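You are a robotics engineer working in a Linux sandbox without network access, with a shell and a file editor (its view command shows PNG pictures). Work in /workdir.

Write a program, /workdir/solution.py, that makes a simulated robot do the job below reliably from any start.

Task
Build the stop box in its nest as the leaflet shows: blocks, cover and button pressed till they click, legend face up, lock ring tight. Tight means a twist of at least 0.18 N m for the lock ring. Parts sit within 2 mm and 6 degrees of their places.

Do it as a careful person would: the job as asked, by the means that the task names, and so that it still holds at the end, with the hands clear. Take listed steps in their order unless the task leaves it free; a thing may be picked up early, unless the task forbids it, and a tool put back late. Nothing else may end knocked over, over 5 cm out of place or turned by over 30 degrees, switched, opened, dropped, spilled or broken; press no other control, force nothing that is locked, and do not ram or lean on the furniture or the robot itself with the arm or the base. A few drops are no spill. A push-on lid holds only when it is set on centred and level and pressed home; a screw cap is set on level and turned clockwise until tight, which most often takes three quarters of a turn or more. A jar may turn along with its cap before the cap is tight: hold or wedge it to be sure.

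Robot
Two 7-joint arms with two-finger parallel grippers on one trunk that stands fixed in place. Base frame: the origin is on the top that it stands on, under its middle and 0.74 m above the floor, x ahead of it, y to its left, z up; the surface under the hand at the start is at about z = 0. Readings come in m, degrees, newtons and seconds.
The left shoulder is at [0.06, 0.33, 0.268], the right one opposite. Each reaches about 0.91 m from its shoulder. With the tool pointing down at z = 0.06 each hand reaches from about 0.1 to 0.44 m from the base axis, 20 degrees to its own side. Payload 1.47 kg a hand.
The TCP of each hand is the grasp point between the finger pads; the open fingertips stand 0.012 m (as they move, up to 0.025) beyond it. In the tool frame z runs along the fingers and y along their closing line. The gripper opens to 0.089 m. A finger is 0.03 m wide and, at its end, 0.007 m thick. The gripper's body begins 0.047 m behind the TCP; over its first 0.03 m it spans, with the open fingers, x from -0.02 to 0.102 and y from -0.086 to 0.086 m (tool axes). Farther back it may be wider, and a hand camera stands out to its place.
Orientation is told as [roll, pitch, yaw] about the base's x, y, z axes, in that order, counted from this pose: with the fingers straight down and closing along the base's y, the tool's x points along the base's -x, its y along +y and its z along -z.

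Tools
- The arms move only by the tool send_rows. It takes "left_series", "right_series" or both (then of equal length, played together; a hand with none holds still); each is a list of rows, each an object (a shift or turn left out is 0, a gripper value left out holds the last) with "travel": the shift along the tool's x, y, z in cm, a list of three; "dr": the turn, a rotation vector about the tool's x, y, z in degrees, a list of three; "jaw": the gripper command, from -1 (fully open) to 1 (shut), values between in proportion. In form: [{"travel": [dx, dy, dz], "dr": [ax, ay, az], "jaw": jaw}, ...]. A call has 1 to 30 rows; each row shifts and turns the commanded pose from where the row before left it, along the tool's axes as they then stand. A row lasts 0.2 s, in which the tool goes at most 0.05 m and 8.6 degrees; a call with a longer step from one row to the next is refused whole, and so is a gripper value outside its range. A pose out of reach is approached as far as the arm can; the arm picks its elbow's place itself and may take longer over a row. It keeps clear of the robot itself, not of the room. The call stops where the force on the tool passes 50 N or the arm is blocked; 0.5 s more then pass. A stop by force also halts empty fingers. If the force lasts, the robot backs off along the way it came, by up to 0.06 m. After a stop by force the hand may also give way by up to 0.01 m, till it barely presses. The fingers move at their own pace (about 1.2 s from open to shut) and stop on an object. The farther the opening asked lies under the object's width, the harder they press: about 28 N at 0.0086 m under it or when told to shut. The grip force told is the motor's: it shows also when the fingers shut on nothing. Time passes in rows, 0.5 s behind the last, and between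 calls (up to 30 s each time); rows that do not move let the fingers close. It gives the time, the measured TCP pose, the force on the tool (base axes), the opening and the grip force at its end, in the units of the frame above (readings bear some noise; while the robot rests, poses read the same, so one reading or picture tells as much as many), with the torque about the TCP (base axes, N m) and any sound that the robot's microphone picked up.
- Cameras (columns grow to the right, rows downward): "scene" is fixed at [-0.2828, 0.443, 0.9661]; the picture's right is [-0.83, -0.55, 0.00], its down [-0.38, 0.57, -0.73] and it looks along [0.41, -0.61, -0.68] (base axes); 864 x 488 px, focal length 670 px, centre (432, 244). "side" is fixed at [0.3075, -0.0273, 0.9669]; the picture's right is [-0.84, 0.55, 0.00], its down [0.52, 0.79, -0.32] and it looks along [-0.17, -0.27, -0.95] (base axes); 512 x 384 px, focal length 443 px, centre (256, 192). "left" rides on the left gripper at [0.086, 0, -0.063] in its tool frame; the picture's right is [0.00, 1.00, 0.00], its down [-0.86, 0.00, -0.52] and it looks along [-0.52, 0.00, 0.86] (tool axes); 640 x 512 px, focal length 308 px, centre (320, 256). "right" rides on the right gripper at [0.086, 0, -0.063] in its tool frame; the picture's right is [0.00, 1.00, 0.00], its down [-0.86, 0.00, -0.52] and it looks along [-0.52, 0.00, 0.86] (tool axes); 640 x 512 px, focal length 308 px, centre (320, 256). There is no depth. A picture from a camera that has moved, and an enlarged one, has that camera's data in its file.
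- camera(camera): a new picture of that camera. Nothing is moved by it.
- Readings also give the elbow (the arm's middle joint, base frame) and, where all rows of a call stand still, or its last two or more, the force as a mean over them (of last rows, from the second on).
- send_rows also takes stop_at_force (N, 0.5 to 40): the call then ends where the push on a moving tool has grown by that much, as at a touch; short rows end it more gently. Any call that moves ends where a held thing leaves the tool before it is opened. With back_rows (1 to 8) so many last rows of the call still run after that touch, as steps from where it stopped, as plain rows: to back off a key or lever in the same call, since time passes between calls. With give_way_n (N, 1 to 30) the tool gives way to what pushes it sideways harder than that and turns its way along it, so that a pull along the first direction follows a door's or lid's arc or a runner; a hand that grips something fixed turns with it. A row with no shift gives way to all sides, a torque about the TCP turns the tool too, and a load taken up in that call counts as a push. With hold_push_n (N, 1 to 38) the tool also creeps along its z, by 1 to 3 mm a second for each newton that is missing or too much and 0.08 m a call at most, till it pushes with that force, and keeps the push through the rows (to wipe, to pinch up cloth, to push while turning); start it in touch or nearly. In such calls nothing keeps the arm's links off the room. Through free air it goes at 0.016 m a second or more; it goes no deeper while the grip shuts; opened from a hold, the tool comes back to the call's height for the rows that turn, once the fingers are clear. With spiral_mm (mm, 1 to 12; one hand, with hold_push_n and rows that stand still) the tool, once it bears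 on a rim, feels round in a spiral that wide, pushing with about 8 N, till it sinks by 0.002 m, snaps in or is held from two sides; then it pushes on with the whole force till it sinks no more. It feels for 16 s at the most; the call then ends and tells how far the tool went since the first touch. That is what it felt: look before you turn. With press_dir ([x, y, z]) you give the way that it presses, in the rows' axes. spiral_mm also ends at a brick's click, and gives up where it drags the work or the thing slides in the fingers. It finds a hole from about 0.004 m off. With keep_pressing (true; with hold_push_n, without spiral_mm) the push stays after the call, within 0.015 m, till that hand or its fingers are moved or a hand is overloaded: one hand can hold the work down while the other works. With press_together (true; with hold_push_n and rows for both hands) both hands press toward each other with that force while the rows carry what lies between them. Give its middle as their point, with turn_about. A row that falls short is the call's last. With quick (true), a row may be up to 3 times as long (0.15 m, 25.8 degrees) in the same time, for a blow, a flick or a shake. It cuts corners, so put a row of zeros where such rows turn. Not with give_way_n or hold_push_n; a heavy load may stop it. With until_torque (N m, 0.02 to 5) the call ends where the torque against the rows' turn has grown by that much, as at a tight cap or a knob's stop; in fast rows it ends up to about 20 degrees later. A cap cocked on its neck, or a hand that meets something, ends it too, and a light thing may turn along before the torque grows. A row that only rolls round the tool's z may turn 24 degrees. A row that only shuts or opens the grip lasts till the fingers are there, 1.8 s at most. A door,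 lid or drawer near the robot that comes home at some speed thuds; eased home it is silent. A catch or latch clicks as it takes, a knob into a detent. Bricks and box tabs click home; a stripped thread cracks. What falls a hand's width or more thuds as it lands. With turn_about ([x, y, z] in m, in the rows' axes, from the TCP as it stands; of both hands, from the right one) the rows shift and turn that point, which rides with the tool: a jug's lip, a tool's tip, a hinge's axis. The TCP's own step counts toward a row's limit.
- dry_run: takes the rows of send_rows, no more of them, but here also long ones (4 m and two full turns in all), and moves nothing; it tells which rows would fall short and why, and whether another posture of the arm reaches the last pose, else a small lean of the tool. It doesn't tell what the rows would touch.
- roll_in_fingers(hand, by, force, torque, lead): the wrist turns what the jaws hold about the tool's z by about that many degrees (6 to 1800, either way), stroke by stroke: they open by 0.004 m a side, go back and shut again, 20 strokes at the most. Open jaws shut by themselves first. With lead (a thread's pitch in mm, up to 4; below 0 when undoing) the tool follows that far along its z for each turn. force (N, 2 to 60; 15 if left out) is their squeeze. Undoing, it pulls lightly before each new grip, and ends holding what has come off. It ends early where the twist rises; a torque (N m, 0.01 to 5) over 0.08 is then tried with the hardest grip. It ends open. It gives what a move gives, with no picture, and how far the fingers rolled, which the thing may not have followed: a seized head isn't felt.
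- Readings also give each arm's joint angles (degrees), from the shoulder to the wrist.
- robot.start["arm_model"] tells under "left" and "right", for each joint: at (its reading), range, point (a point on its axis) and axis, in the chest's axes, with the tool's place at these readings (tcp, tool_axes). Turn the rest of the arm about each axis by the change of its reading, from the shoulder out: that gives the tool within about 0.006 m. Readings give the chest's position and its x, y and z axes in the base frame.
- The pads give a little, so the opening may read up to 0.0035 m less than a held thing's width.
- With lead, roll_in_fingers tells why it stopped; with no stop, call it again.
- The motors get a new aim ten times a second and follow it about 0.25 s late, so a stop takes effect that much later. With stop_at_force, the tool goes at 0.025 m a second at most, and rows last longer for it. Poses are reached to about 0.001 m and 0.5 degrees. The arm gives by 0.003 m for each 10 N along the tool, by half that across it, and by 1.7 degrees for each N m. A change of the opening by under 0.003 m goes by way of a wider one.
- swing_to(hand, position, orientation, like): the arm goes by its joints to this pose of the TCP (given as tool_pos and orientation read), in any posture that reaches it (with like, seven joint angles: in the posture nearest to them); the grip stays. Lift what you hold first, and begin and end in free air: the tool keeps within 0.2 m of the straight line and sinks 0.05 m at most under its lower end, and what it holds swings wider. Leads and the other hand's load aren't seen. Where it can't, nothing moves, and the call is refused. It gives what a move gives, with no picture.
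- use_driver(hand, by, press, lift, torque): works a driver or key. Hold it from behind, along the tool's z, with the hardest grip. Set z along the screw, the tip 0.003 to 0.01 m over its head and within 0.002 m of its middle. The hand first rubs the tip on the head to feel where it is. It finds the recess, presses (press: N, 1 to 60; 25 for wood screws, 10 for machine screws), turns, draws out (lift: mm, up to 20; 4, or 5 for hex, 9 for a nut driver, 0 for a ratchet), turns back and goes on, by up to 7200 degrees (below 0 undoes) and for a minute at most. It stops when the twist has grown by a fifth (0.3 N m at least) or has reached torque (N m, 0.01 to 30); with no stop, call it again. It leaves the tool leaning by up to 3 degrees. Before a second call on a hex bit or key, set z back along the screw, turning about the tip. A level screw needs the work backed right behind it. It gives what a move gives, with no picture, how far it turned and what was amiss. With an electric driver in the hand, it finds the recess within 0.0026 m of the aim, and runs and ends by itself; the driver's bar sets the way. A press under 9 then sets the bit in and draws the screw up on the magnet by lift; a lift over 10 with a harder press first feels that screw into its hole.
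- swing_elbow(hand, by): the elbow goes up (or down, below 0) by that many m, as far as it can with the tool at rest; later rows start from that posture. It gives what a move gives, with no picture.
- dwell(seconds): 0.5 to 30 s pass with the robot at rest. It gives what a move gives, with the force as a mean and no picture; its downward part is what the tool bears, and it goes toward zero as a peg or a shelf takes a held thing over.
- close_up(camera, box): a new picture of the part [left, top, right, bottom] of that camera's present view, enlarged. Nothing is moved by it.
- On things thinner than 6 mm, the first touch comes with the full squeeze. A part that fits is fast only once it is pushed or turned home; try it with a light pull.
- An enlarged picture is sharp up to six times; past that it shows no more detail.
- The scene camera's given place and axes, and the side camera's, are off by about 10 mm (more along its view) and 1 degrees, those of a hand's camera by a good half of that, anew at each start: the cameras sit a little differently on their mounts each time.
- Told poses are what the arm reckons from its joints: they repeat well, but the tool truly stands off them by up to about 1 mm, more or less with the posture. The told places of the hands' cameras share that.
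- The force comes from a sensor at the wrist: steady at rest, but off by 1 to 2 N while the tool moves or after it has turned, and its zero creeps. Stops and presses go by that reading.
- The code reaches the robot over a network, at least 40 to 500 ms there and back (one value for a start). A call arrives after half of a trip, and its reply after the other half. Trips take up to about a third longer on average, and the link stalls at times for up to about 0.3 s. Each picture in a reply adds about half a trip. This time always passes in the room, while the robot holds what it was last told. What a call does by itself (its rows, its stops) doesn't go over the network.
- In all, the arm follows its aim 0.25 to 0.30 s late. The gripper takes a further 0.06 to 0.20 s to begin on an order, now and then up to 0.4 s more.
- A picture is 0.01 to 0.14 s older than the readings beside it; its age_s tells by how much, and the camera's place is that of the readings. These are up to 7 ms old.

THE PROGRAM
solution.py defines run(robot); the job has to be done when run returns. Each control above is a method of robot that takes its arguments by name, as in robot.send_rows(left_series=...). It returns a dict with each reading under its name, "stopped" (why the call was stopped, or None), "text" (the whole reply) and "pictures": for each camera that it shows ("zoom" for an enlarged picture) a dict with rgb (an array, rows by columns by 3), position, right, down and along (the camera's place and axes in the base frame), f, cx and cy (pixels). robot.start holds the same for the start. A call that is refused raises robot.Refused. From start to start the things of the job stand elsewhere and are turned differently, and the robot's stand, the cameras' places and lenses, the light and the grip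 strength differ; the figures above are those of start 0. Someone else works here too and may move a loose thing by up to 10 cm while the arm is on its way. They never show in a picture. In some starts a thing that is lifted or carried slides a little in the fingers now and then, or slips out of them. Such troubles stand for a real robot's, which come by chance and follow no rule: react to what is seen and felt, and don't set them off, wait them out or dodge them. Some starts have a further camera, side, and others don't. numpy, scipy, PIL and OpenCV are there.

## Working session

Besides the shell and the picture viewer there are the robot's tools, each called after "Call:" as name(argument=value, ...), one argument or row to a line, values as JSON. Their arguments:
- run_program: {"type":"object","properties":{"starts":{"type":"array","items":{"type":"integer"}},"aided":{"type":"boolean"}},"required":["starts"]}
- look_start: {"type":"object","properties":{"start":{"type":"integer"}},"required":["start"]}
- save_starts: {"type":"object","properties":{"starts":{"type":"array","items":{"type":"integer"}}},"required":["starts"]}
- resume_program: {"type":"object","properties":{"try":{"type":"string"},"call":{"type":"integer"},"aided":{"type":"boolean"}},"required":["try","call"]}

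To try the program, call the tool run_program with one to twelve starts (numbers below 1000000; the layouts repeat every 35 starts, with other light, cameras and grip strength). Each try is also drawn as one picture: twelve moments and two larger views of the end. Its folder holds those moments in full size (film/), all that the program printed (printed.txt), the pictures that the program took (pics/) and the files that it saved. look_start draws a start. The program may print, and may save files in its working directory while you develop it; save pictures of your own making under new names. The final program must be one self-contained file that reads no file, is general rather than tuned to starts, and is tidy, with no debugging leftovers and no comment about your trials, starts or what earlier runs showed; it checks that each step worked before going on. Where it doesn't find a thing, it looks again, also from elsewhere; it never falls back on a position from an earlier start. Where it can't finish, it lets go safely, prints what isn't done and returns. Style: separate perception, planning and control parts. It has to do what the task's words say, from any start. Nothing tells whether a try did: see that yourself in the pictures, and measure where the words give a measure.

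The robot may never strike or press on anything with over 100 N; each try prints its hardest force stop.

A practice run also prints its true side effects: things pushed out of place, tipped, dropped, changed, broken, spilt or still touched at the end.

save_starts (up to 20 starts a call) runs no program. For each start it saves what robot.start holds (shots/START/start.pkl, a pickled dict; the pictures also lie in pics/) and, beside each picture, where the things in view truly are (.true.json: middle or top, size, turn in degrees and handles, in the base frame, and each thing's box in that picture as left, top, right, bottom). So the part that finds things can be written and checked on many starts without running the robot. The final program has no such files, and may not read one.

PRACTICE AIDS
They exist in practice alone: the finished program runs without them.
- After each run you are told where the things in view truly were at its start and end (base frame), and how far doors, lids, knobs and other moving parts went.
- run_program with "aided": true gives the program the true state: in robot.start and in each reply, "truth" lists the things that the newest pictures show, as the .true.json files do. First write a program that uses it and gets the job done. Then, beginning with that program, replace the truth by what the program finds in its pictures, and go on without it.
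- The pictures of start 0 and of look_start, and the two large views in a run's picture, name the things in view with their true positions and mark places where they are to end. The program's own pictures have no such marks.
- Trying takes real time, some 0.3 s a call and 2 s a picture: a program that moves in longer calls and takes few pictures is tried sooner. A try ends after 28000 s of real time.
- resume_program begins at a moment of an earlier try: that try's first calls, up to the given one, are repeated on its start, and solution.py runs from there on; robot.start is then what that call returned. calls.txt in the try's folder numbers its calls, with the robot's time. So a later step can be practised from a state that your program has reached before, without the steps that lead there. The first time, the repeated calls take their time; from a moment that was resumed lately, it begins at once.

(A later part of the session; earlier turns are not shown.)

```bash
cd /workdir && cat src/45_plan.py src/50_arm.py
```

```text
STATIONS = [hand_at(x, y, 380, side, tilt) for x, y, side, tilt in (
    (380, -480, -25, -19), (300, -400, -10, -12), (360, -230, 0, 0), (250, -150, 45, -19), (400, -50, 35, -19),
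    (340, 60, 20, 0))]
MORE_STATIONS = [hand_at(x, y, 380, side, tilt) for x, y, side, tilt in (
    (200, 120, 70, -19), (340, -520, -20, 0), (200, -520, -60, -19))]
PARKING = {"left": hand_at(290, 523, 380, 40), "right": hand_at(290, -523, 380, -40)}
TILT_LIMITS = -70, 30  # beyond these the wrist or the camera would meet the table
LOWEST_TIP = 0.5


def hand_boxes(opening, width=0, loaded=False):
    """The low and high corners of boxes that fill the hand's half of positive y, as it closes on a width."""
    tip, inner, outer = fingertip(width or opening), width / 2, opening / 2
    return np.array([((-15, inner, tip - 18), (15, outer + 7, tip)),
                     ((-17.5, inner, tip - 44), (17.5, outer + 13, tip - 18)),
                     ((-19, -40, -50), (19, outer + 26, tip - 44)),
                     ((-22, -60, -100), (22, max(outer + 42, 60), -47)),
                     ((-42, -55, -330), (42, 55, -90)),
                     ((0, -22, -125), (104, 22, -55)),
                     ((100, -22, -125), (118, 22, -70))] + [((-36, -36, 0), (36, 36, 56))] * loaded, float)


def clearance(cloud, tool, boxes):
    """How far a cloud of points stays from the hand, up to 40; negative where it reaches in."""
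    local = moved(inverse(tool), cloud)
    local[:, 1] = np.abs(local[:, 1])
    local = local[((local > boxes[:, 0].min(0) - 40) & (local < boxes[:, 1].max(0) + 40)).all(1), None]
    outside = np.maximum(boxes[:, 0] - local, local - boxes[:, 1])
    return np.min(np.linalg.norm(np.maximum(outside, 0), axis=2) + np.minimum(outside.max(2), 0), initial=40)


def lowest_of_hand(tool, width):
    """The height of the fingertips' lowest corner, or of the rest of the hand less a margin."""
    boxes, up = hand_boxes(width + 4, width), tool[2, :3] * (1, 0, 1)
    heights = (boxes * up).min(1).sum(1) - boxes[:, 1, 1] * abs(tool[2, 1])
    return tool[2, 3] + min(heights[0], heights[1] - 2, heights[2:].min() - 5)


def righting_tilt(held, otherwise=0.0):
    """The tilt of the hand that brings a held part nearest to upright, and the lean that is then left."""
    x, y, z = held[:3, 2]
    wanted, middle = np.degrees(np.arctan2(-x, -z)), np.mean(TILT_LIMITS)
    tilt = np.clip(middle + wrap(wanted - middle) if abs(y) < 0.5 else otherwise, *TILT_LIMITS)
    return tilt, lean(hand_at(0, 0, 0, 0, tilt) @ held)


@dataclass(eq=False)
class Grasp:
    """How a hand takes a part. A final grasp lets it go straight into the box."""
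    side: str
    tool: np.ndarray
    width: float
    opening: float
    final: bool
    merit: float

    def above(self, height):
        """The pose from which the fingers come down on both sides of the part."""
        across = self.tool[:3, 1]
        way = UP - across * across[2]
        return shift(*way * height / way[2]) @ self.tool

    def resembles(self, other):
        return self.side == other.side and self.width == other.width and self.final == other.final \
            and distance(self.tool, other.tool) < 15 and angle_between(self.tool, other.tool) < 12


@dataclass
class Load:
    """A part in a hand: its pose in the tool's frame, and the pose at which the tool took it."""
    kind: Kind
    held: np.ndarray
    grasp: Grasp

    def tool_for(self, pose):
        return pose @ inverse(self.held)

    def lowered(self, spot, side):
        """The tool's pose that sets the part down on a spot, as near to upright as it can."""
        tool = hand_at(0, 0, 0, side, righting_tilt(self.held)[0])
        part = Thing(self.kind, tool @ self.held)
        bottom = min(part.cloud[:, 2].min(), lowest_of_hand(tool, self.grasp.width) - 1)
        return shift(*spot - part.middle[:2], -bottom) @ tool


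def final_grasps(thing):
    if lean(thing.pose) < 4:
        for (rank, grip), part in product(enumerate(thing.kind.grips), thing.kind.alike(thing.pose)):
            tool = part @ grip.tool
            tool = shift(z=max(0, LOWEST_TIP - lowest_of_hand(tool, grip.width))) @ tool
            yield Grasp("right", tool, grip.width, grip.width + 15, True, 16 - 4 * rank)


def moving_grasps(thing):
    """Grasps by which a part can be carried to the open table, and be turned upright on the way."""
    for faces in thing.kind.faces:
        frame = thing.pose @ faces.frame
        for across, tilt in product((frame[:3, 1], -frame[:3, 1]), (0, 15, -15, 28, -30, -45, -62)):
            slope = np.degrees(np.arcsin(np.clip(across[2], -1, 1)))
            if abs(slope) < 50:
                side = np.degrees(np.arctan2(across[1], across[0])) + 90
                tool = shift(*frame[:3, 3]) @ turn(z=side) @ turn(x=-slope) @ hand_at(0, 0, 0, 0, tilt)
                tilt_down, lean_left = righting_tilt(inverse(tool) @ thing.pose)
                merit = -0.2 * abs(tilt) - 0.1 * abs(tilt_down) - 0.2 * abs(slope) \
                    - 0.4 * lean_left - 2 * min(max(lean_left - 6, 0), 10)
                for placed, hold in finger_places(thing, faces, tool, tilt_down):
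                    for side, margin in product(("right", "left"), (16, 8)):
                        yield Grasp(side, placed, faces.width, faces.width + margin, False,
                                    merit - 15 * (1 - hold) - 20 * (side == "left") - 0.75 * (16 - margin))


def finger_places(thing, faces, centred, tilt_down):
    """Shifts of a tool from the middle of two faces that keep it off the table, with how well each one holds."""
    points, tip = moved(inverse(centred) @ thing.pose, faces.points), fingertip(faces.width)
    put_down = hand_at(0, 0, 0, 0, tilt_down)
    put_down[2, 3] = -moved(put_down @ inverse(centred) @ thing.pose, thing.kind.solid.corners)[:, 2].min()
    spare = [(lowest_of_hand(tool, faces.width) - least, tool[2]) for tool, least in ((centred, LOWEST_TIP), (put_down, 2))]
    if np.radians(abs(tilt_down)) > 1 and spare[1][0] < -30:
        return
    for x in (0, 7, -7, 13, -13, 19, -19):
        deepest = min(14 - tip, *((height + x * up[0]) / -up[2] for height, up in spare))
        for z in deepest - np.array([0, 3, 8, 14]):
            depth = np.minimum(14.5 - np.abs(points[:, 0] - x), np.minimum(z + tip + 1 - points[:, 2], points[:, 2] - z - tip + 34))
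            hold = np.mean(np.clip(depth / 3, 0, 1)) * max(1, np.prod(faces.size) / 250)
            if hold > 0.15:
                yield centred @ shift(x, 0, z), np.sqrt(min(hold, 1)) - 0.005 * abs(x)


class Planner:
    """Chooses grasps, free places on the table, viewpoints and routes among the things and the room."""

    def __init__(self, chains):
        self.chains = chains
        self.room = Room([], [])
        self.fixed, self.loose = [], []

    def obstacles(self, without=None, around=None):
        things = [thing for thing in self.fixed + self.loose if thing is not without]
        cloud = np.vstack([self.room.cloud, *(thing.cloud for thing in things)])
        return cloud if around is None else cloud[np.linalg.norm(cloud[:, :2] - around[:2], axis=1) < 300]

    def awkwardness(self, side, tool, boxes, cloud):
        """Lack of room round the hand counts most, then a wrist that is wound up."""
        wound = abs(wrap(self.chains[side].bearing(tool) - heading(tool)))
        room = clearance(cloud, tool, boxes)
        return max(20 - room, 0) + 2 * max(4 - room, 0) + 6 * max(-room, 0) + 0.01 * wound + 0.3 * max(wound - 130, 0)

    def grasp(self, thing, earlier=None, barred=()):
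        """The best grasp of a part, or None. One like the earlier one is preferred."""
        cloud, grasps = self.obstacles(thing, thing.middle), [*final_grasps(thing), *moving_grasps(thing)]
        queue = [(-grasp.merit - 6 * bool(earlier and grasp.resembles(earlier)), index, False)
                 for index, grasp in enumerate(grasps)]
        heapq.heapify(queue)
        barred = list(barred)
        while queue:
            cost, index, weighed = heapq.heappop(queue)
            grasp = grasps[index]
            if any(grasp.resembles(other) for other in barred):
                continue
            if not weighed:
                cost += self.awkwardness(grasp.side, grasp.tool, hand_boxes(grasp.opening, grasp.width), cloud)
                heapq.heappush(queue, (cost, index, True))
            elif self.chains[grasp.side].reaches(grasp.tool):
                grasp.cost = cost  #D
                return grasp
            else:
                barred.append(grasp)
        return None

    def free_place(self, side, load, near):
        """The tool's pose that sets a held part on the open table, where the right hand can take it again."""
        cloud, boxes = self.obstacles(), hand_boxes(load.grasp.opening, load.grasp.width)
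        spots = self.room.cells[::2, ::2].reshape(-1, 2)
        reach = np.linalg.norm(spots - self.chains["right"].foot, axis=1)
        spots = spots[(reach > 250) & (reach < 520) & (spots[:, 0] > 180)]
        room = np.minimum(cKDTree(cloud[:, :2]).query(spots)[0],
                          cKDTree(cloud[cloud[:, 2] > 90, :2]).query(spots)[0] - 40)
        merits = np.minimum(room, 85) - 0.05 * np.linalg.norm(spots - near[:2, 3], axis=1)
        options = []
        for spot in spots[np.argsort(-merits)[:200:5]]:
            close, tools = self.obstacles(around=spot), [load.lowered(spot, angle) for angle in range(0, 360, 20)]
            for cost, index in sorted((self.awkwardness(side, tool, boxes, close), i) for i, tool in enumerate(tools)):
                if self.chains[side].reaches(tools[index]):
                    options.append((cost, tools[index]))
                    break
            if options and options[-1][0] < 8:
                break
        return min(options, key=lambda option: option[0], default=(0, None))[1]

    def viewpoints(self, point, away, count):
        """Poses from which the right hand looks at a point from different sides, about that far away if it can."""
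        cloud, boxes, options = self.obstacles(around=point), hand_boxes(FULL_GAP), []
        for (more, tilt), side in product(((0, -8), (60, 0), (120, -25), (140, 25)), range(0, 360, 30)):
            tool = hand_at(*point, side, tilt) @ shift(z=-away - more)
            cost = self.awkwardness("right", tool, boxes, cloud)
            if cost < 10 and self.chains["right"].posture(tool) is not None and self.chains["right"].reaches(tool):
                sight = (tool @ CAMERA_MOUNT)[:3, 3] - point
                options.append((cost + 0.05 * more, tool, sight / np.linalg.norm(sight)))

        def merit(choice):
            apart = min(np.linalg.norm(first[2] - second[2]) for first, second in combinations(choice, 2))
            return 50 * min(apart, 0.6) - np.mean([option[0] for option in choice])

        best = max(combinations(options, count), key=merit, default=options)
        return sorted((option[1] for option in best),
                      key=lambda tool: wrap(heading(tool) - self.chains["right"].bearing(tool)))

    def route(self, side, start, goal, gap, loaded):
        """Poses to swing through from above one pose to above another, or None.

        They are as low as the things allow, and step aside from a tall one before the hand turns.
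        """
        chain, cloud, boxes, options = self.chains[side], self.obstacles(), hand_boxes(gap, loaded=loaded), []

        def aside(pose):
            ways = pose[:2, 3] - cloud[cloud[:, 2] > min(pose[2, 3], 250), :2]
            way = ways[np.linalg.norm(ways, axis=1).argmin()]
            return shift(*90 * way / (np.linalg.norm(way) + 1e-6)) @ pose

        for height in ROUTE_HEIGHTS:
            first, last = (at_height(pose, max(height, pose[2, 3])) for pose in (start, goal))
            tall = cloud[cloud[:, 2] > height - 110]
            for stops in ([], [aside(first)], [aside(last)], [aside(first), aside(last)]):
                poses = [first, *stops, last]
                postures = [chain.posture(pose) for pose in poses]
                if all(joints is not None for joints in postures):
                    rooms = [clearance(tall, chain.forward(joints)[0], boxes) for a, b in zip(postures, postures[1:])
                             for joints in np.linspace(a, b, 2 + int(np.abs(b - a).max() / 4))]
                    if min(rooms) >= min(25, max(min(rooms[0], rooms[-1]) - 4, 8)):
                        return poses
                    options.append((min(rooms) - 0.01 * height - len(stops), poses))
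        return max(options, key=lambda option: option[0], default=(0, None))[1]


# ======================================================================================
# Control: one arm with its gripper and camera
# ======================================================================================

class Arm:
    """Speaks to the robot for one arm, and keeps track of the pose that it was last told."""

    def __init__(self, robot, side, readings):
        self.robot, self.side, self.readings = robot, side, readings
        chest = shift(*np.multiply(robot.start["chest position"], 1000))
        chest[:3, :3] = np.transpose(robot.start["chest axes"])
        self.chain = Chain(robot.start["arm_model"][side], chest)
        self.camera = Camera()
        self.aim = self.pose
        self.sounds = []

    def reading(self, name):
        return self.readings[f"{self.side}_{name}"]

    @property
    def pose(self):
        pose = shift(*np.multiply(self.reading("tool_pos"), 1000))
        pose[:3, :3] = Rotation.from_euler("xyz", self.reading("orientation"), degrees=True).as_matrix()
        return pose @ POINT_DOWN

    @property
    def gap(self):
        return self.reading("finger_gap") * 1000

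    @property
    def twist(self):
        """The torque that resists a clockwise turn, seen from above."""
        return self.reading("torque")[2]

    def call(self, control, **arguments):
        reply = getattr(self.robot, control)(**arguments)
        self.readings.update(reply)
        for heard in re.findall(r"^heard: (.*)", reply["text"], re.MULTILINE):
            self.sounds += heard.split(", ")
        log_call(self, control, arguments, reply)  #D
        return reply

    def send(self, rows, **options):
        return self.call("send_rows", **{f"{self.side}_series": rows}, **options)

    def rows(self, poses, step, swing):
        """Rows that lead from the aim through these poses, each within a step and a swing."""
        rows, here = [], self.aim
        for goal in poses:
            start = here
            count = int(np.ceil(max(distance(here, goal) / step, angle_between(here, goal) / swing, 1e-6)))
            for i in range(count):
                there = blend(start, goal, (i + 1) / count)
                travel, rotation = moved(inverse(here), there[:3, 3]).round(1), turn_between(here, there).round(1)
                rows.append({"travel": (travel / 10).tolist(), "dr": rotation.tolist()})
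                here = here @ shift(*travel) @ turn(*rotation)
        return rows

    def follow(self, *poses, step=25.0, swing=8.0, gap=None, **options):
        """Moves through poses in straight lines and tells whether the last one was reached."""
        rows = self.rows(poses, step, swing)
        if gap is not None:
            rows[0]["jaw"] = self.jaw(gap)
        return self.play(rows, **options) and self.arrived(poses[-1])

    def play(self, rows, **options):
        """Sends any number of rows and tells whether they ran to their end."""
        for first in range(0, len(rows), 30):
            if self.send(rows[first:first + 30], **options)["stopped"]:
                self.aim = self.pose
                return False
        for row in rows:
            self.aim = self.aim @ shift(*np.multiply(row["travel"], 10)) @ turn(*row["dr"])
        return True

    def roll(self, angle, swing, sink=0.0, **options):
        """Turns about the tool's axis, clockwise from above, by a swing to a row; tells whether it got there."""
        row = {"travel": [0, 0, sink / 10], "dr": [0, 0, float(np.copysign(swing, angle))]}
        return self.play([row] * round(abs(angle) / swing), **options)

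    def swing(self, pose):
        """Goes to a pose by the joints and tells whether it got there."""
        joints = self.chain.posture(pose)
        if joints is None:
            return False
        angles = Rotation.from_matrix((pose @ POINT_DOWN)[:3, :3]).as_euler("xyz", degrees=True)
        try:
            self.call("swing_to", hand=self.side, position=(pose[:3, 3] / 1000).tolist(),
                      orientation=angles.tolist(), like=joints.tolist())
        except self.robot.Refused as refusal:
            note("refused", refusal)  #D
            return False
        self.aim = pose
        return self.arrived(pose)

    def arrived(self, pose):
        there = distance(self.pose, pose) < 2.5 and angle_between(self.pose, pose) < 2
        if not there:
            self.aim = self.pose
        return there

    def can_follow(self, pose):
        reply = self.robot.dry_run(**{f"{self.side}_series": self.rows([pose], 1000, 170)})
        if "fall short" in reply["text"]: note(reply["text"])  #D
        return "fall short" not in reply["text"]

    @staticmethod
    def jaw(gap):
        return float(np.clip(1 - 2 * gap / FULL_GAP, -1, 1))

    def set_gap(self, gap):
        self.send([{"jaw": self.jaw(gap)}])

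    def look(self, around=None, radius=0.0):
        """A picture from the hand's camera: its whole view, or enlarged round a point."""
        if around is None:
            picture = self.call("camera", camera=self.side)["pictures"][self.side]
        else:
            picture = self.call("close_up", camera=self.side, box=self.frame(around, radius))["pictures"]["zoom"]
        left, _, right = np.linalg.svd(np.column_stack([picture[axis] for axis in ("right", "down", "along")]))
        tool = self.pose
        tool[:3, :3] = left @ right @ CAMERA_MOUNT[:3, :3].T
        log_view(self, picture, tool)  #D
        return View(picture, tool, self.gap, self.camera)

    def frame(self, point, radius):
        """The box of the camera's view that holds a ball."""
        told = self.robot.start["pictures"][self.side]
        size = np.array(told["rgb"].shape[1::-1])
        x, y, depth = moved(inverse(self.pose @ self.camera.mount), point)
        depth = max(depth, 30.0)
        half = np.minimum(size / size[1] * told["f"] * radius / depth, size / 2)
        middle = np.clip((told["cx"] + told["f"] * x / depth, told["cy"] + told["f"] * y / depth), half, size - half)
        return [int(round(limit)) for limit in (*(middle - half), *(middle + half))]
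```

```bash
cd /workdir && cat src/60_hands.py src/70_job.py
```

```text
# ======================================================================================
# Control: finding, taking and carrying parts
# ======================================================================================

class Unfinished(Exception):
    """The job cannot go on."""


class Mishap(Exception):
    """A step went wrong in a way that allows another try."""


class Hands:
    """Both arms, what is known of the table, and the part that is being carried."""
    HOVER = 55

    def __init__(self, robot):
        readings = dict(robot.start)
        self.arms = {side: Arm(robot, side, readings) for side in ("right", "left")}
        self.planner = Planner({side: arm.chain for side, arm in self.arms.items()})
        self.arm, self.load = self.arms["right"], None

    def start(self):
        for arm in self.arms.values():
            arm.follow(at_height(arm.aim, max(380, arm.aim[2, 3])), step=40)
        self.arm = self.arms["left"]
        self.use("right")

    def use(self, side):
        """Parks the arm at work if the other one is to take over."""
        if self.arm.side != side:
            if not self.travel(PARKING[self.arm.side]):
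                raise Unfinished(f"the {self.arm.side} arm did not get out of the way")
            self.arm = self.arms[side]

    def travel(self, goal, gap=None):
        """Rises, swings over and comes down to a pose; tells whether it got there."""
        arm = self.arm
        height = self.planner.route(arm.side, arm.aim, goal, max(arm.gap, gap or 0), self.load is not None)
        if arm.aim[2, 3] < height - 3:
            arm.follow(at_height(arm.aim, height))
        if gap is not None and abs(arm.gap - gap) > 2:
            arm.set_gap(gap)
        there = arm.swing(at_height(goal, max(height, goal[2, 3])))
        self.check_load()
        if there and goal[2, 3] < height:
            there = arm.can_follow(goal) and arm.follow(goal)
            self.check_load()
        return there

    def rise(self, by):
        self.arm.follow(shift(z=by) @ self.arm.aim, step=15)

    def views_from(self, stations):
        self.use("right")
        return [self.arm.look() for station in stations if self.travel(station, FULL_GAP)]

    def survey(self, kinds):
        """Finds the nest and the parts and maps the room; returns the pose of the nest."""
        camera, planner = self.arm.camera, self.planner
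        views = self.views_from(STATIONS)
        camera.learn_colours(views)
        nest = self.find_nest(views)
        if nest is None:
            views += self.views_from(MORE_STATIONS)
            nest = self.find_nest(views)
        if nest is None:
            raise Unfinished("the nest was not found")
        planner.fixed = [Thing(KINDS["nest"], nest)]
        planner.loose = find_things(views, kinds, planner.fixed)
        if len(planner.loose) < len(kinds):
            views += self.views_from(MORE_STATIONS)
            planner.loose = find_things(views, kinds, planner.fixed)
        planner.fixed += [Thing(KINDS["stand"], shift(*thing.pose[:2, 3]) @ turn(z=heading(nest)))
                          for thing in planner.loose if thing.pose[2, 3] > 10]
        planner.room = Room(views, planner.fixed + planner.loose)
        log_things(self)  #D
        return nest

    def find_nest(self, views):
        """Looks closely at what seems to be the nest, which also tells how the camera sits on the hand."""
        arm = self.arm
        self.planner.room = Room(views, [])
        for _, nest in sorted(candidates(views, KINDS["nest"]), key=lambda pair: -pair[0]):
            arm.camera.mount, pose, near = CAMERA_MOUNT, nest.pose, []
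            side = arm.chain.bearing(pose) + wrap(heading(pose) - arm.chain.bearing(pose), 90)
            for height, radius, sides in ((200, 85, (side - 90, side + 90)), (62, 70, (side + 90, side - 90))):
                for side_now in sides:
                    if self.travel(hand_at(*pose[:2, 3], height, side_now), FULL_GAP):
                        near.append(arm.look(moved(pose, (0, 0, 15)), radius))
                pose, share = calibrate(arm.camera, pose, near, views)
                note("calibrate", share, vec(pose), arm.camera.debug)  #D
                if share < 0.5 or len(near) < 2:
                    break
                self.planner.room = Room(views, [Thing(nest.kind, pose)])
            else:
                arm.camera.calibrated = True
                return pose
        return None

    def search(self, kind, near):
        """Looks for a part that is not where it was, first from the stations nearest to a pose."""
        known, views = self.planner.fixed + self.planner.loose, []
        for station in sorted(STATIONS + MORE_STATIONS, key=lambda station: distance(station, near)):
            views += self.views_from([station])
            found = find_things(views, [kind], known) if len(views) > 1 else []
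            if found:
                self.planner.loose += found
                log_things(self)  #D
                return found[0]
        raise Unfinished(f"the {kind.name} was not found")

    def inspect(self, thing):
        """Looks at a part from above. If it has gone, it is sought, and the result is False."""
        arm = self.arm
        view = arm.look(thing.middle, thing.kind.solid.radius + 22)
        if arm.camera.calibrated:
            pose = measure_on_table(view, thing)
        else:
            arm.camera.learn_colours([arm.look()])
            score, pose = settle([view], thing.kind, thing.pose)
            pose = thing.pose if score > LEAST_MATCH and distance(pose, thing.pose) < 15 else None
        if pose is None:
            self.planner.loose.remove(thing)
            self.search(thing.kind, thing.pose)
            return False
        thing.pose = pose
        log_truth(self, thing.kind, pose)  #D
        return True

    def fetch(self, kind):
        """Takes a part upright into the right hand. One that lies awkwardly is first moved to the open table."""
        barred = []
        for _ in range(12):
            thing = next((thing for thing in self.planner.loose if thing.kind is kind), None) \
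                or self.search(kind, self.arm.aim)
            grasp = self.approach(thing, barred)
            if grasp and self.take(thing, grasp):
                if grasp.final:
                    return self.load
                self.put_aside()
            elif grasp:
                barred.append(grasp)
        raise Unfinished(f"the {kind.name} could not be taken")

    def approach(self, thing, barred):
        """Brings a hand over a part and returns the grasp that suits it as seen from there, or None."""
        grasp = None
        for _ in range(8):
            earlier, grasp = grasp, self.planner.grasp(thing, grasp, barred)
            if grasp is None:
                raise Unfinished(f"the {thing.kind.name} is out of reach")
            if earlier and grasp.resembles(earlier):
                return grasp
            note("GRASP", thing.kind.name, grasp.side, vec(thing.pose), "tilt %.0f" % (180 - lean(grasp.tool)), grasp.grip.width, grasp.final)  #D
            self.use(grasp.side)
            if not (self.travel(shift(z=self.HOVER) @ grasp.tool, grasp.grip.opening) and self.arm.can_follow(grasp.tool)):
                barred.append(grasp)
                grasp = None
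            elif not self.inspect(thing):
                return None
        return grasp

    def take(self, thing, grasp):
        """Comes down on a part, grips and lifts it; tells whether the fingers found it."""
        arm, grip = self.arm, grasp.grip
        arm.follow(at_height(grasp.tool, arm.aim[2, 3]), gap=grip.opening)
        if arm.follow(grasp.tool, step=5, stop_at_force=5):
            arm.set_gap(0)
            if abs(arm.gap - grip.width) < 3.2:
                self.planner.loose.remove(thing)
                self.load = Load(thing.kind, grip, inverse(grasp.tool) @ grasp.part, grasp.part)
            else:
                arm.set_gap(grip.opening)
        self.rise(self.HOVER)
        self.check_load()
        return self.load is not None

    def check_load(self):
        if self.load and self.arm.gap < self.load.grip.width - 5:
            kind, self.load = self.load.kind, None
            note("SLIPPED", kind.name)  #D
            self.search(kind, self.arm.aim)
            raise Mishap(f"the {kind.name} slipped out of the fingers")

    def release(self, gap):
        self.arm.set_gap(gap)
        self.load = None

    def put_aside(self):
        """Sets the carried part down on the open table."""
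        arm, load = self.arm, self.load
        pose = self.planner.free_place(arm.side, load)
        if pose is None or not self.travel(shift(z=30) @ load.tool_for(pose)):
            raise Unfinished(f"there is no place to set the {load.kind.name} down")
        arm.follow(shift(z=12) @ load.tool_for(pose), step=5, stop_at_force=4)
        arm.follow(shift(z=-6) @ load.tool_for(pose), step=2, stop_at_force=3)
        self.check_load()
        self.release(load.grip.opening)
        self.planner.loose.insert(0, Thing(load.kind, pose))
        self.rise(self.HOVER)

    def withdraw(self):
        """Leaves the hands empty and clear of everything."""
        try:
            if self.load:
                self.put_aside()
        except (Unfinished, Mishap) as trouble:
            print(trouble)
        self.arm.follow(at_height(self.arm.aim, max(260, self.arm.aim[2, 3])))


# ======================================================================================
# Control: the steps of the leaflet
# ======================================================================================

def round_about(*radii):
    """Offsets to try one after another: the middle, then rings round it."""
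    return [(0, 0)] + [(radius * np.cos(angle), radius * np.sin(angle))
                       for radius in radii for angle in np.radians([0, 180, 60, 240, 120, 300])]


class Assembly:
    """Fits the parts one by one. Seats are poses in the frame of the box."""
    POCKETS = -16.2, 0, 16.2
    TIGHT = 0.25  # N m

    def __init__(self, hands, nest):
        self.hands, self.arm = hands, hands.arms["right"]
        self.box = nest
        self.landmark = Thing(KINDS["rim"], np.eye(4))
        self.clicks_due = 0
        self.presses = []

    def steps(self):
        """The parts in their order, each with what fits it."""
        blocks = [(name, partial(self.fit_block, pocket=pocket))
                  for name, pocket in zip(("red block", "green block", "red block"), self.POCKETS)]
        return blocks + [("gland", self.fit_gland), ("cover", self.fit_cover), ("legend", self.fit_legend),
                         ("ring", self.fit_ring), ("button", self.fit_button)]

    def outward(self, kind, seat):
        """Of the seats that look alike, the one that turns the hand's camera away from the arm."""
        bearing = self.arm.chain.bearing(self.box)
        return min(kind.alike(seat), key=lambda seat: abs(wrap(heading(self.box @ seat) - bearing)))

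    def aim_at(self, seat, clear):
        """Holds the part a clear height over its seat, and finds from a picture where the tool has to go."""
        hands, arm, load = self.hands, self.arm, self.hands.load
        if not hands.travel(shift(z=clear + 15) @ load.tool_for(self.box @ seat)):
            raise Mishap("the hand did not get over the box")
        arm.follow(shift(z=clear) @ load.tool_for(self.box @ seat), step=5, stop_at_force=4)
        hands.check_load()
        view = arm.look(moved(self.box @ seat, (0, 0, 0.5 * clear + load.kind.solid.middle[2])), 58)
        held = measure_in_hand(view, load.kind, load.held)
        if held is None:
            raise Mishap(f"the {load.kind.name} does not sit in the fingers as it should")
        load.held = held
        screens = [(thing.kind.solid, thing.pose) for thing in hands.planner.fixed if thing.kind.grips]
        screens = [screen for screen in screens if screen[0] is not self.landmark.kind.solid]
        landmark = Thing(self.landmark.kind, self.box @ self.landmark.pose)
        self.box = measure_box(view, landmark, screens + [(load.kind.solid, view.tool @ held)]) @ inverse(self.landmark.pose)
        log_truth(hands, load.kind, view.tool @ held)  #D
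        return load.tool_for(self.box @ seat)

    def insert(self, seat, clear, offsets, short_by, beyond=2.0):
        """Lowers the part onto its seat. Where it catches on an edge, it is tried a little beside."""
        arm, tool = self.arm, self.aim_at(seat, clear)
        for offset in offsets:
            goal = self.box @ shift(*offset) @ inverse(self.box) @ tool
            arm.follow(at_height(goal, arm.aim[2, 3]))
            arm.follow(shift(z=-beyond) @ goal, step=2, stop_at_force=3)
            self.hands.check_load()
            note("insert", offset, "short by %.1f" % (arm.pose[2, 3] - tool[2, 3]))  #D
            if arm.pose[2, 3] < tool[2, 3] + short_by:
                return
            self.hands.rise(3)
        raise Mishap(f"the {self.hands.load.kind.name} did not go in")

    def let_go(self, seat, gap, rise):
        kind = self.hands.load.kind
        self.hands.release(gap)
        self.hands.rise(rise)
        self.hands.planner.fixed.append(Thing(kind, self.box @ seat))

    def check_last_part(self):
        thing = self.hands.planner.fixed[-1]
        view = self.arm.look(thing.middle, 50)
        log_truth(self.hands, thing.kind, thing.pose)  #D
        if not sits_there(view, thing):
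            note("NOT SEATED", thing.kind.name)  #D

    def all_clicked(self):
        return self.arm.sounds.count("snap") - self.arm.sounds.count("pop") >= self.clicks_due

    def click_home(self, tips, gap):
        """Presses on the last part till it has clicked, and on earlier ones if one of them has sprung out."""
        self.clicks_due += 1
        self.presses.append((tips, gap))
        self.press_till_clicked()

    def press_till_clicked(self):
        for forces in ((2, 3, 3, 4, 4, 6, 8), (4, 8, 12, 16, 22)):
            for tips, gap in reversed(self.presses):
                if not self.all_clicked():
                    self.press(self.box @ tips @ shift(z=-fingertip(gap) - 1), gap, forces)
        if not self.all_clicked():
            raise Unfinished("a part does not click home")

    def press(self, touch, gap, forces):
        hands, arm, above = self.hands, self.arm, shift(z=10) @ touch
        if distance(arm.aim, above) > 45 or angle_between(arm.aim, above) > 15:
            hands.travel(shift(z=25) @ touch, gap)
        arm.set_gap(gap)
        arm.follow(at_height(above, arm.aim[2, 3]), shift(z=5) @ touch, step=10)
        for force in forces:
            arm.follow(shift(z=-12) @ touch, step=1, stop_at_force=force)
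            note("press", force, "at %.1f" % (arm.pose[2, 3] - touch[2, 3]))  #D
            if self.all_clicked():
                break
        hands.rise(30)

    def fit_block(self, kind, pocket):
        seat = shift(pocket, 0, 10)
        self.hands.fetch(kind)
        self.insert(seat, 48, round_about(0.8, 1.6), short_by=3)
        self.let_go(seat, 44, 22)
        self.click_home(seat @ hand_at(7, 0, 41, 0), 14)
        self.check_last_part()

    def fit_gland(self, kind):
        seat = shift(32.5, 0, 14.5)
        self.hands.fetch(kind)
        self.insert(seat, 44, round_about(0.6, 1.2, 1.8), short_by=2.5)
        self.let_go(seat, 38, 55)
        self.check_last_part()

    def fit_cover(self, kind):
        seat = self.outward(kind, shift(z=29))
        self.hands.fetch(kind)
        self.insert(seat, 30, round_about(0.8, 1.6), short_by=2.5)
        self.let_go(seat, 84, 55)
        self.landmark, self.presses = Thing(kind, seat), []
        self.click_home(self.outward(kind, turn(z=45)) @ hand_at(0, 0, 62, 0), 62)
        self.check_last_part()

    def fit_legend(self, kind):
        load = self.hands.fetch(kind)
        seat = shift(z=62) @ turn(z=heading(load.origin) - heading(self.box))
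        self.insert(seat, 34, round_about(0.8, 1.6), short_by=5)
        self.let_go(seat, 70, 55)
        self.check_last_part()

    def fit_ring(self, kind):
        seat = self.outward(kind, shift(z=74))
        self.hands.fetch(kind)
        self.insert(seat, 24, round_about(0.8, 1.6), short_by=1.5, beyond=4)
        self.let_go(at_height(seat, 65), 44, 30)
        self.screw_ring()
        self.press_till_clicked()
        self.check_last_part()

    def round_ring(self, height, wrist):
        """Brings the open fingers round the ring, with the wrist joint at about that angle."""
        tool = hand_at(*self.box[:2, 3], height + fingertip(33), self.arm.chain.bearing(self.box) - wrist)
        if not (self.hands.travel(shift(z=25) @ tool, 44) and self.arm.follow(tool, step=5, stop_at_force=5)):
            raise Unfinished("the fingers did not get round the ring")

    def screw_ring(self):
        """Runs the ring down its thread in light strokes, then tightens it."""
        arm, height = self.arm, 77.0
        self.round_ring(height, -108)
        for stroke in range(16):
            start = arm.aim
            arm.set_gap(29)
            free = arm.roll(216, 24, sink=0.1, until_torque=0.08)
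            height = max(height - 0.9, 68.5)
            arm.set_gap(44)
            if not free or stroke > 11:
                self.round_ring(height, 0)
                if self.tighten():
                    self.hands.rise(50)
                    return
                self.round_ring(height, -108)
            else:
                arm.roll(-216, 24)
                arm.follow(at_height(start, height + fingertip(33)))
        raise Unfinished("the lock ring did not get tight")

    def tighten(self):
        """Turns the ring slowly with the hardest grip; tells whether the twist rose enough."""
        arm = self.arm
        slack = arm.twist
        arm.set_gap(0)
        arm.roll(45, 1.5, until_torque=0.18)
        for _ in range(14):
            if arm.twist - slack > self.TIGHT:
                break
            arm.roll(1.5, 1.5)
        twist = arm.twist
        arm.set_gap(44)
        note("tighten", slack, twist, arm.twist)  #D
        return twist - (slack + arm.twist) / 2 > 0.21

    def fit_button(self, kind):
        seat = self.outward(kind, shift(z=78))
        self.hands.fetch(kind)
        self.insert(shift(z=4) @ seat, 22, round_about(0.7, 1.4), short_by=3, beyond=0)
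        self.let_go(seat, 52, 30)
        self.click_home(seat @ hand_at(0, 0, 29, 0), 0)
        self.check_last_part()


def run(robot):
    hands = Hands(robot)
    left_to_do = ["red block", "green block", "red block", "gland", "cover", "legend", "ring", "button"]
    try:
        hands.start()
        assembly = Assembly(hands, hands.survey([KINDS[name] for name in left_to_do]))
        for name, fit in assembly.steps():
            for _ in range(5):
                try:
                    note("STEP", name)  #D
                    fit(KINDS[name])
                    break
                except Mishap as mishap:
                    print(mishap)
                    if hands.load:
                        hands.put_aside()
            else:
                raise Unfinished(f"the {name} could not be fitted")
            left_to_do.remove(name)
    except (Unfinished, Mishap) as trouble:
        print(f"Stopped: {trouble}. Not done: {', '.join(left_to_do)}.")
    hands.withdraw()
```

```bash
cd /workdir && cat dev/build.sh dev/log.py dev/devlib.py dev/common.py dev/r1.py dev/p2.py; ls dev runs | head -120
```

```text
#!/bin/bash
# build.sh [final | tail.py]
cd /workdir
if [ "$1" = final ]; then cat src/[0-9]*.py | grep -v '  #D$' > solution.py; else cat src/[0-9]*.py dev/log.py $1 > solution.py; fi
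python3 -m py_compile solution.py


import pickle, time, traceback
np.set_printoptions(precision=2, suppress=True, linewidth=200)
LOG = open("log.txt", "w"); VIEWS = []; T0 = time.time()
def vec(T): return np.r_[T[:3, 3], heading(T)]
def note(*words): print(*words, file=LOG, flush=True)
def log_call(arm, control, arguments, reply):
    if control in ("camera", "close_up"): return
    extra = [l[:110] for l in reply["text"].split("\n") if l.startswith(("heard", "stopped"))]
    rows = arguments.get(arm.side + "_series", [])
    note("   ", reply["t"], arm.side[0], control[:5], len(rows), vec(arm.pose), "F", np.array(arm.reading("contact_force")), "tz", arm.twist,
         "gap %.1f" % arm.gap, arm.reading("grip_force"), "J", np.round(arm.reading("joint angles")).astype(int)[[1, 2, 3, 6]], *extra)
def log_view(arm, picture, tool):
    note("view", len(VIEWS))
    VIEWS.append(dict(f=picture["f"], cx=picture["cx"], cy=picture["cy"], tool=tool, gap=arm.gap, side=arm.side, mount=arm.camera.mount,
                      tint=(arm.camera.table_tint, arm.camera.contrast), truth=arm.readings.get("truth")))
    pickle.dump(VIEWS, open("views.pkl", "wb"))
def log_things(hands):
    for t in hands.planner.loose: note("thing", t.kind.name, vec(t.pose), round(getattr(t, "score", 0), 2))
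def log_truth(hands, kind, pose):
    key = {"red block": "red contact", "green block": "green contact", "cover": "box cover", "ring": "lock ring"}.get(kind.name, kind.name)
    c = moved(pose, kind.solid.middle); VIEWS[-1].setdefault("items", []).append((kind.name, pose)); pickle.dump(VIEWS, open("views.pkl", "wb"))
    ts = [t for t in hands.arm.readings.get("truth") or [] if key in t["name"]]
    if ts:
        t = min(ts, key=lambda t: np.linalg.norm(np.multiply(t["centre"], 1000) - c))
        note("truth", kind.name, "err", c - np.multiply(t["centre"], 1000), "yaw %.1f" % wrap(heading(pose) - t["yaw"], kind.period or 360), "tilt", t["tilt"], "lean %.1f" % lean(pose), t["foot_top_z"])
_run = run
def run(robot):
    try: _run(robot)
    except Exception: note(traceback.format_exc()); raise
    finally: note("real time %.0f" % (time.time() - T0))
import glob
from common import *
np.set_printoptions(precision=2,suppress=True,linewidth=170)
for _f in sorted(glob.glob('/workdir/src/[0-9]*.py')): exec(compile(open(_f).read(),_f,'exec'))
def pic_tool(p):
    T=np.eye(4); u,_,vt=np.linalg.svd(np.column_stack([p['right'],p['down'],p['along']])); T[:3,:3]=u@vt; T[:3,3]=np.array(p['position'])*1000
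    return T@inverse(CAMERA_MOUNT)
def draw(v,items,flip=True):
    im=np.ascontiguousarray(v.rgb.copy())
    for solid,pose,*scr in items:
        e=v.edges(solid,pose,*scr)
        for u,o in zip(e.pixels,e.outline): cv2.circle(im,tuple(np.round(u*16).astype(int)),14,(255,0,255) if o else (0,255,255),-1,cv2.LINE_AA,4)
    return im[::-1,::-1] if flip else im
class Cam(Camera):
    def __init__(s,m=None): Camera.__init__(s); s.mount=CAMERA_MOUNT if m is None else m
def LV(run,name,cam):
    d=pickle.load(open(f'/workdir/runs/{run}/{name}.pkl','rb')); return View(d,d['tool'],d['gap'],cam)
def things(run): return pickle.load(open(f'/workdir/runs/{run}/things.pkl','rb'))
def vec(T): return np.r_[T[:3,3],turn_between(np.eye(4),T)]
import os
RUN={int(p.split('start')[-1]):os.path.basename(p) for p in sorted(glob.glob('/workdir/runs/02[1-4]_start*'))}
def has(run,n): return os.path.exists(f'/workdir/runs/{run}/{n}.pkl')
def tpose(t): return shift(t['centre'][0]*1000,t['centre'][1]*1000,0)@turn(z=t['yaw'])
BUNDLE=pickle.load(open('/workdir/dev/bundle.pkl','rb'))
def truecam(s):
    c=Cam(CAMERA_MOUNT@motion(BUNDLE[s][:6])); c.learn_colours([LV(RUN[s],n,c) for n in ('s2','s3','s5')]); return c
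def true_parts(s):
    out=[]
    for t in things(RUN[s]):
        n=t['name']
        for key,name,solid in (('red contact','red block',BLOCK),('green contact','green block',BLOCK),('gland','gland',GLAND),('box cover','cover',COVER),('legend','legend',LEGEND),('lock ring','ring',RING),('mushroom','button',BUTTON),('box base','nest',NEST)):
            if key in n:
                T=tpose(t)
                if name=='gland': T=T@shift(-12,0,0)
                if name=='legend': T[2,3]=16
                if name=='cover': T[2,3]=0
                if not any(o[0]==name and distance(o[2],T)<8 for o in out): out.append((name,solid,T))
    return out
PAL=np.array([(150,200,170),(255,0,0),(0,120,0),(255,220,0),(60,60,200),(255,255,255),(30,70,70),(150,100,60),(0,0,0)],np.uint8)
def crop(v,pt,half=45,size=200,labels=True,items=()):
    c=v.project(np.array(pt,float)); o=c-half; k=size/(2*half)
    M=np.array([[k,0,-k*o[0]],[0,k,-k*o[1]]])
    im=cv2.warpAffine(v.rgb,M,(size,size),flags=cv2.INTER_CUBIC)
    for S,T in items:
        for u in v.edges(S,T).pixels: cv2.circle(im,tuple(np.round((u-o)*k*16).astype(int)),12,(255,0,255),-1,cv2.LINE_AA,4)
    if not labels: return im[::-1,::-1]
    return np.vstack([im[::-1,::-1],cv2.warpAffine(PAL[v.colours],M,(size,size),flags=cv2.INTER_NEAREST)[::-1,::-1]])
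def chains():
    d,_=load(0); chest=shift(*np.multiply(d['chest position'],1000)); chest[:3,:3]=np.transpose(d['chest axes'])
    return {side:Chain(d['arm_model'][side],chest) for side in ('right','left')}
def note(*a):
    if VERBOSE: print(*a)
VERBOSE=False
def run_views(run):
    """Views of a logged run, by index."""
    d=f'/workdir/runs/{run}'; V=pickle.load(open(d+'/views.pkl','rb'))
    files=[f for f in sorted(glob.glob(d+'/pics/*.png')) if not os.path.basename(f).startswith('000')]
    def get(i,mount=None):
        v=V[i]; cam=Cam(V[-1]['mount'] if mount is None and v['side']=='right' else mount)
        cam.table_tint,cam.contrast=next((x['tint'] for x in V[::-1] if x['side']==v['side']))
        w=View(dict(v,rgb=cv2.imread(files[i])[...,::-1].copy()),v['tool'],v['gap'],cam); w.info=v; return w
    return V,get
import json,glob,pickle,sys,numpy as np,cv2
def load(s):
    d=pickle.load(open(f'/workdir/shots/{s}/start.pkl','rb'))
    th={}
    for f in glob.glob(f'/workdir/shots/{s}/pics/*.true.json'):
        for t in json.load(open(f))['things']:
            th[(t['name'],tuple(t['centre']))]=t
    return d,[th[k] for k in sorted(th)]
def save(name,rgb): cv2.imwrite('/workdir/tmp/'+name,cv2.cvtColor(np.ascontiguousarray(rgb),cv2.COLOR_RGB2BGR))
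def montage(ims,cols,size=None):
    if size: ims=[cv2.resize(i,size,interpolation=cv2.INTER_AREA if i.shape[1]>size[0] else cv2.INTER_CUBIC) for i in ims]
    h=max(i.shape[0] for i in ims); w=max(i.shape[1] for i in ims)
    rows=(len(ims)+cols-1)//cols
    M=np.zeros((rows*h,cols*w,3),np.uint8)
    for k,i in enumerate(ims): M[k//cols*h:k//cols*h+i.shape[0],k%cols*w:k%cols*w+i.shape[1]]=i
    return M
from devlib import *
from multiprocessing import Pool
def build(s):
    cam=truecam(s); vs=[LV(RUN[s],n,cam) for n in ('s0','s1','s2','s3','s4','s5')]
    th=[Thing(KINDS[n],T) for n,S,T in true_parts(s)]
    th+=[Thing(KINDS['stand'],at_height(t.pose,0)) for t in th if t.kind.name=='legend']
    r=Room(vs,th); return r,th
def one(s):
    r,th=build(s)
    im=cv2.applyColorMap((r.heights*255/300).astype(np.uint8),cv2.COLORMAP_JET)[...,::-1].copy(); im[r.heights==0]=255
    im=cv2.resize(im,None,fx=3,fy=3,interpolation=cv2.INTER_NEAREST)
    px=lambda p:(int((p[1]+880)/8*3+1),int((p[0]+160)/8*3+1))
    for t in th: cv2.fillConvexPoly(im,cv2.convexHull(np.array([px(p) for p in t.cloud])),(0,0,0))
    for t in things(RUN[s]):
        if 'size' in t and any(k in t['name'] for k in('leaflet','joint','disc','goggles')):
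            c=moved(tpose(t),box(*[(-500*a,500*a) for a in t['size']])); cv2.polylines(im,[cv2.convexHull(np.array([px(p) for p in c]))],True,(255,0,255))
    im=im[::-1,::-1].copy(); cv2.putText(im,str(s),(5,25),0,.8,(255,255,255),2)
    return im,len(r.cloud)
if __name__=='__main__':
    R=Pool(2).map(one,[int(a) for a in sys.argv[1:]]); print([r[1] for r in R]); save("o.png",montage([r[0] for r in R],6,(330,216)) if len(R)>12 else montage([r[0] for r in R],3))
from p1 import *
for s,n,xy in ((6,'button',(203,-612)),(11,'red block',(164,-340)),(2,'button',(489,-424)),(33,'green block',(123,-239)),(18,'green block',(516,23))):
    r,th=build(s); P=Planner(chains()); P.room=r
    P.fixed=[t for t in th if t.kind.name in('nest','stand')]; P.loose=[t for t in th if t not in P.fixed]
    t=min(P.loose,key=lambda t:np.linalg.norm(t.pose[:2,3]-xy)); g=P.grasp(t); P.loose.remove(t)
    L=Load(t.kind,inverse(g.tool)@t.pose,g); tool=P.free_place(g.side,L,t.pose) if not g.final else hand_at(*P.fixed[0].pose[:2,3],100,90)
    print(s,n,g.tool[:3,3],heading(g.tool),'->',tool[:3,3],heading(tool),180-lean(tool))
    ch=P.chains['right']; cloud=P.obstacles()
    for h in ROUTE_HEIGHTS:
        a,b=[ch.posture(at_height(p,h)) for p in (g.tool,tool)]
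        if a is None or b is None: print(h,a,b); continue
        print(h,a.round(),b.round(),np.round([clearance(cloud[cloud[:,2]>h-110],ch.forward(j)[0],hand_boxes(g.width,loaded=True)) for j in np.linspace(a,b,10)]))
dev:
P0.pkl
P1.pkl
build.sh
bundle.pkl
c1.py
c2.py
c3.py
c4.py
c5.py
c6.py
c7.py
c8.py
c9.py
common.py
d2.py
devlib.py
dims.py
e1.py
e10.py
e11.py
e12.py
e2.py
e3.py
e4.py
e5.py
e6.py
e7.py
e8.py
e9.py
exp_common.py
f1.py
f2.py
f3.py
fingers.pkl
fit0.py
g1.py
g2.py
g3.py
g4.py
h1.py
h2.py
ins.py
k1.py
k2.py
kin.py
lay.py
lib0.py
log.py
m1.py
m2.py
m3.py
m4.py
m5.py
m6.py
mnt.py
mnt2.py
p1.py
p2.py
r1.py
r2.py
show.py
summ.py
v1.py

runs:
003_start0
004_start0
005_start0
006_start0
007_start0
008_start0
009_start0
010_start0
011_start0
012_start0
013_start0
014_start0
015_start0
016_start0
017_start0
018_start0
019_start0
020_start0
021_start0
021_start14
021_start27
021_start31
022_start1
022_start10
022_start11
022_start12
022_start2
022_start3
022_start4
022_start5
022_start6
022_start7
022_start8
022_start9
023_start13
023_start15
023_start16
023_start17
023_start18
023_start19
023_start20
023_start21
023_start22
023_start23
024_start24
024_start25
024_start26
024_start28
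024_start29
024_start30
024_start32
024_start33
024_start34
025_start5
```

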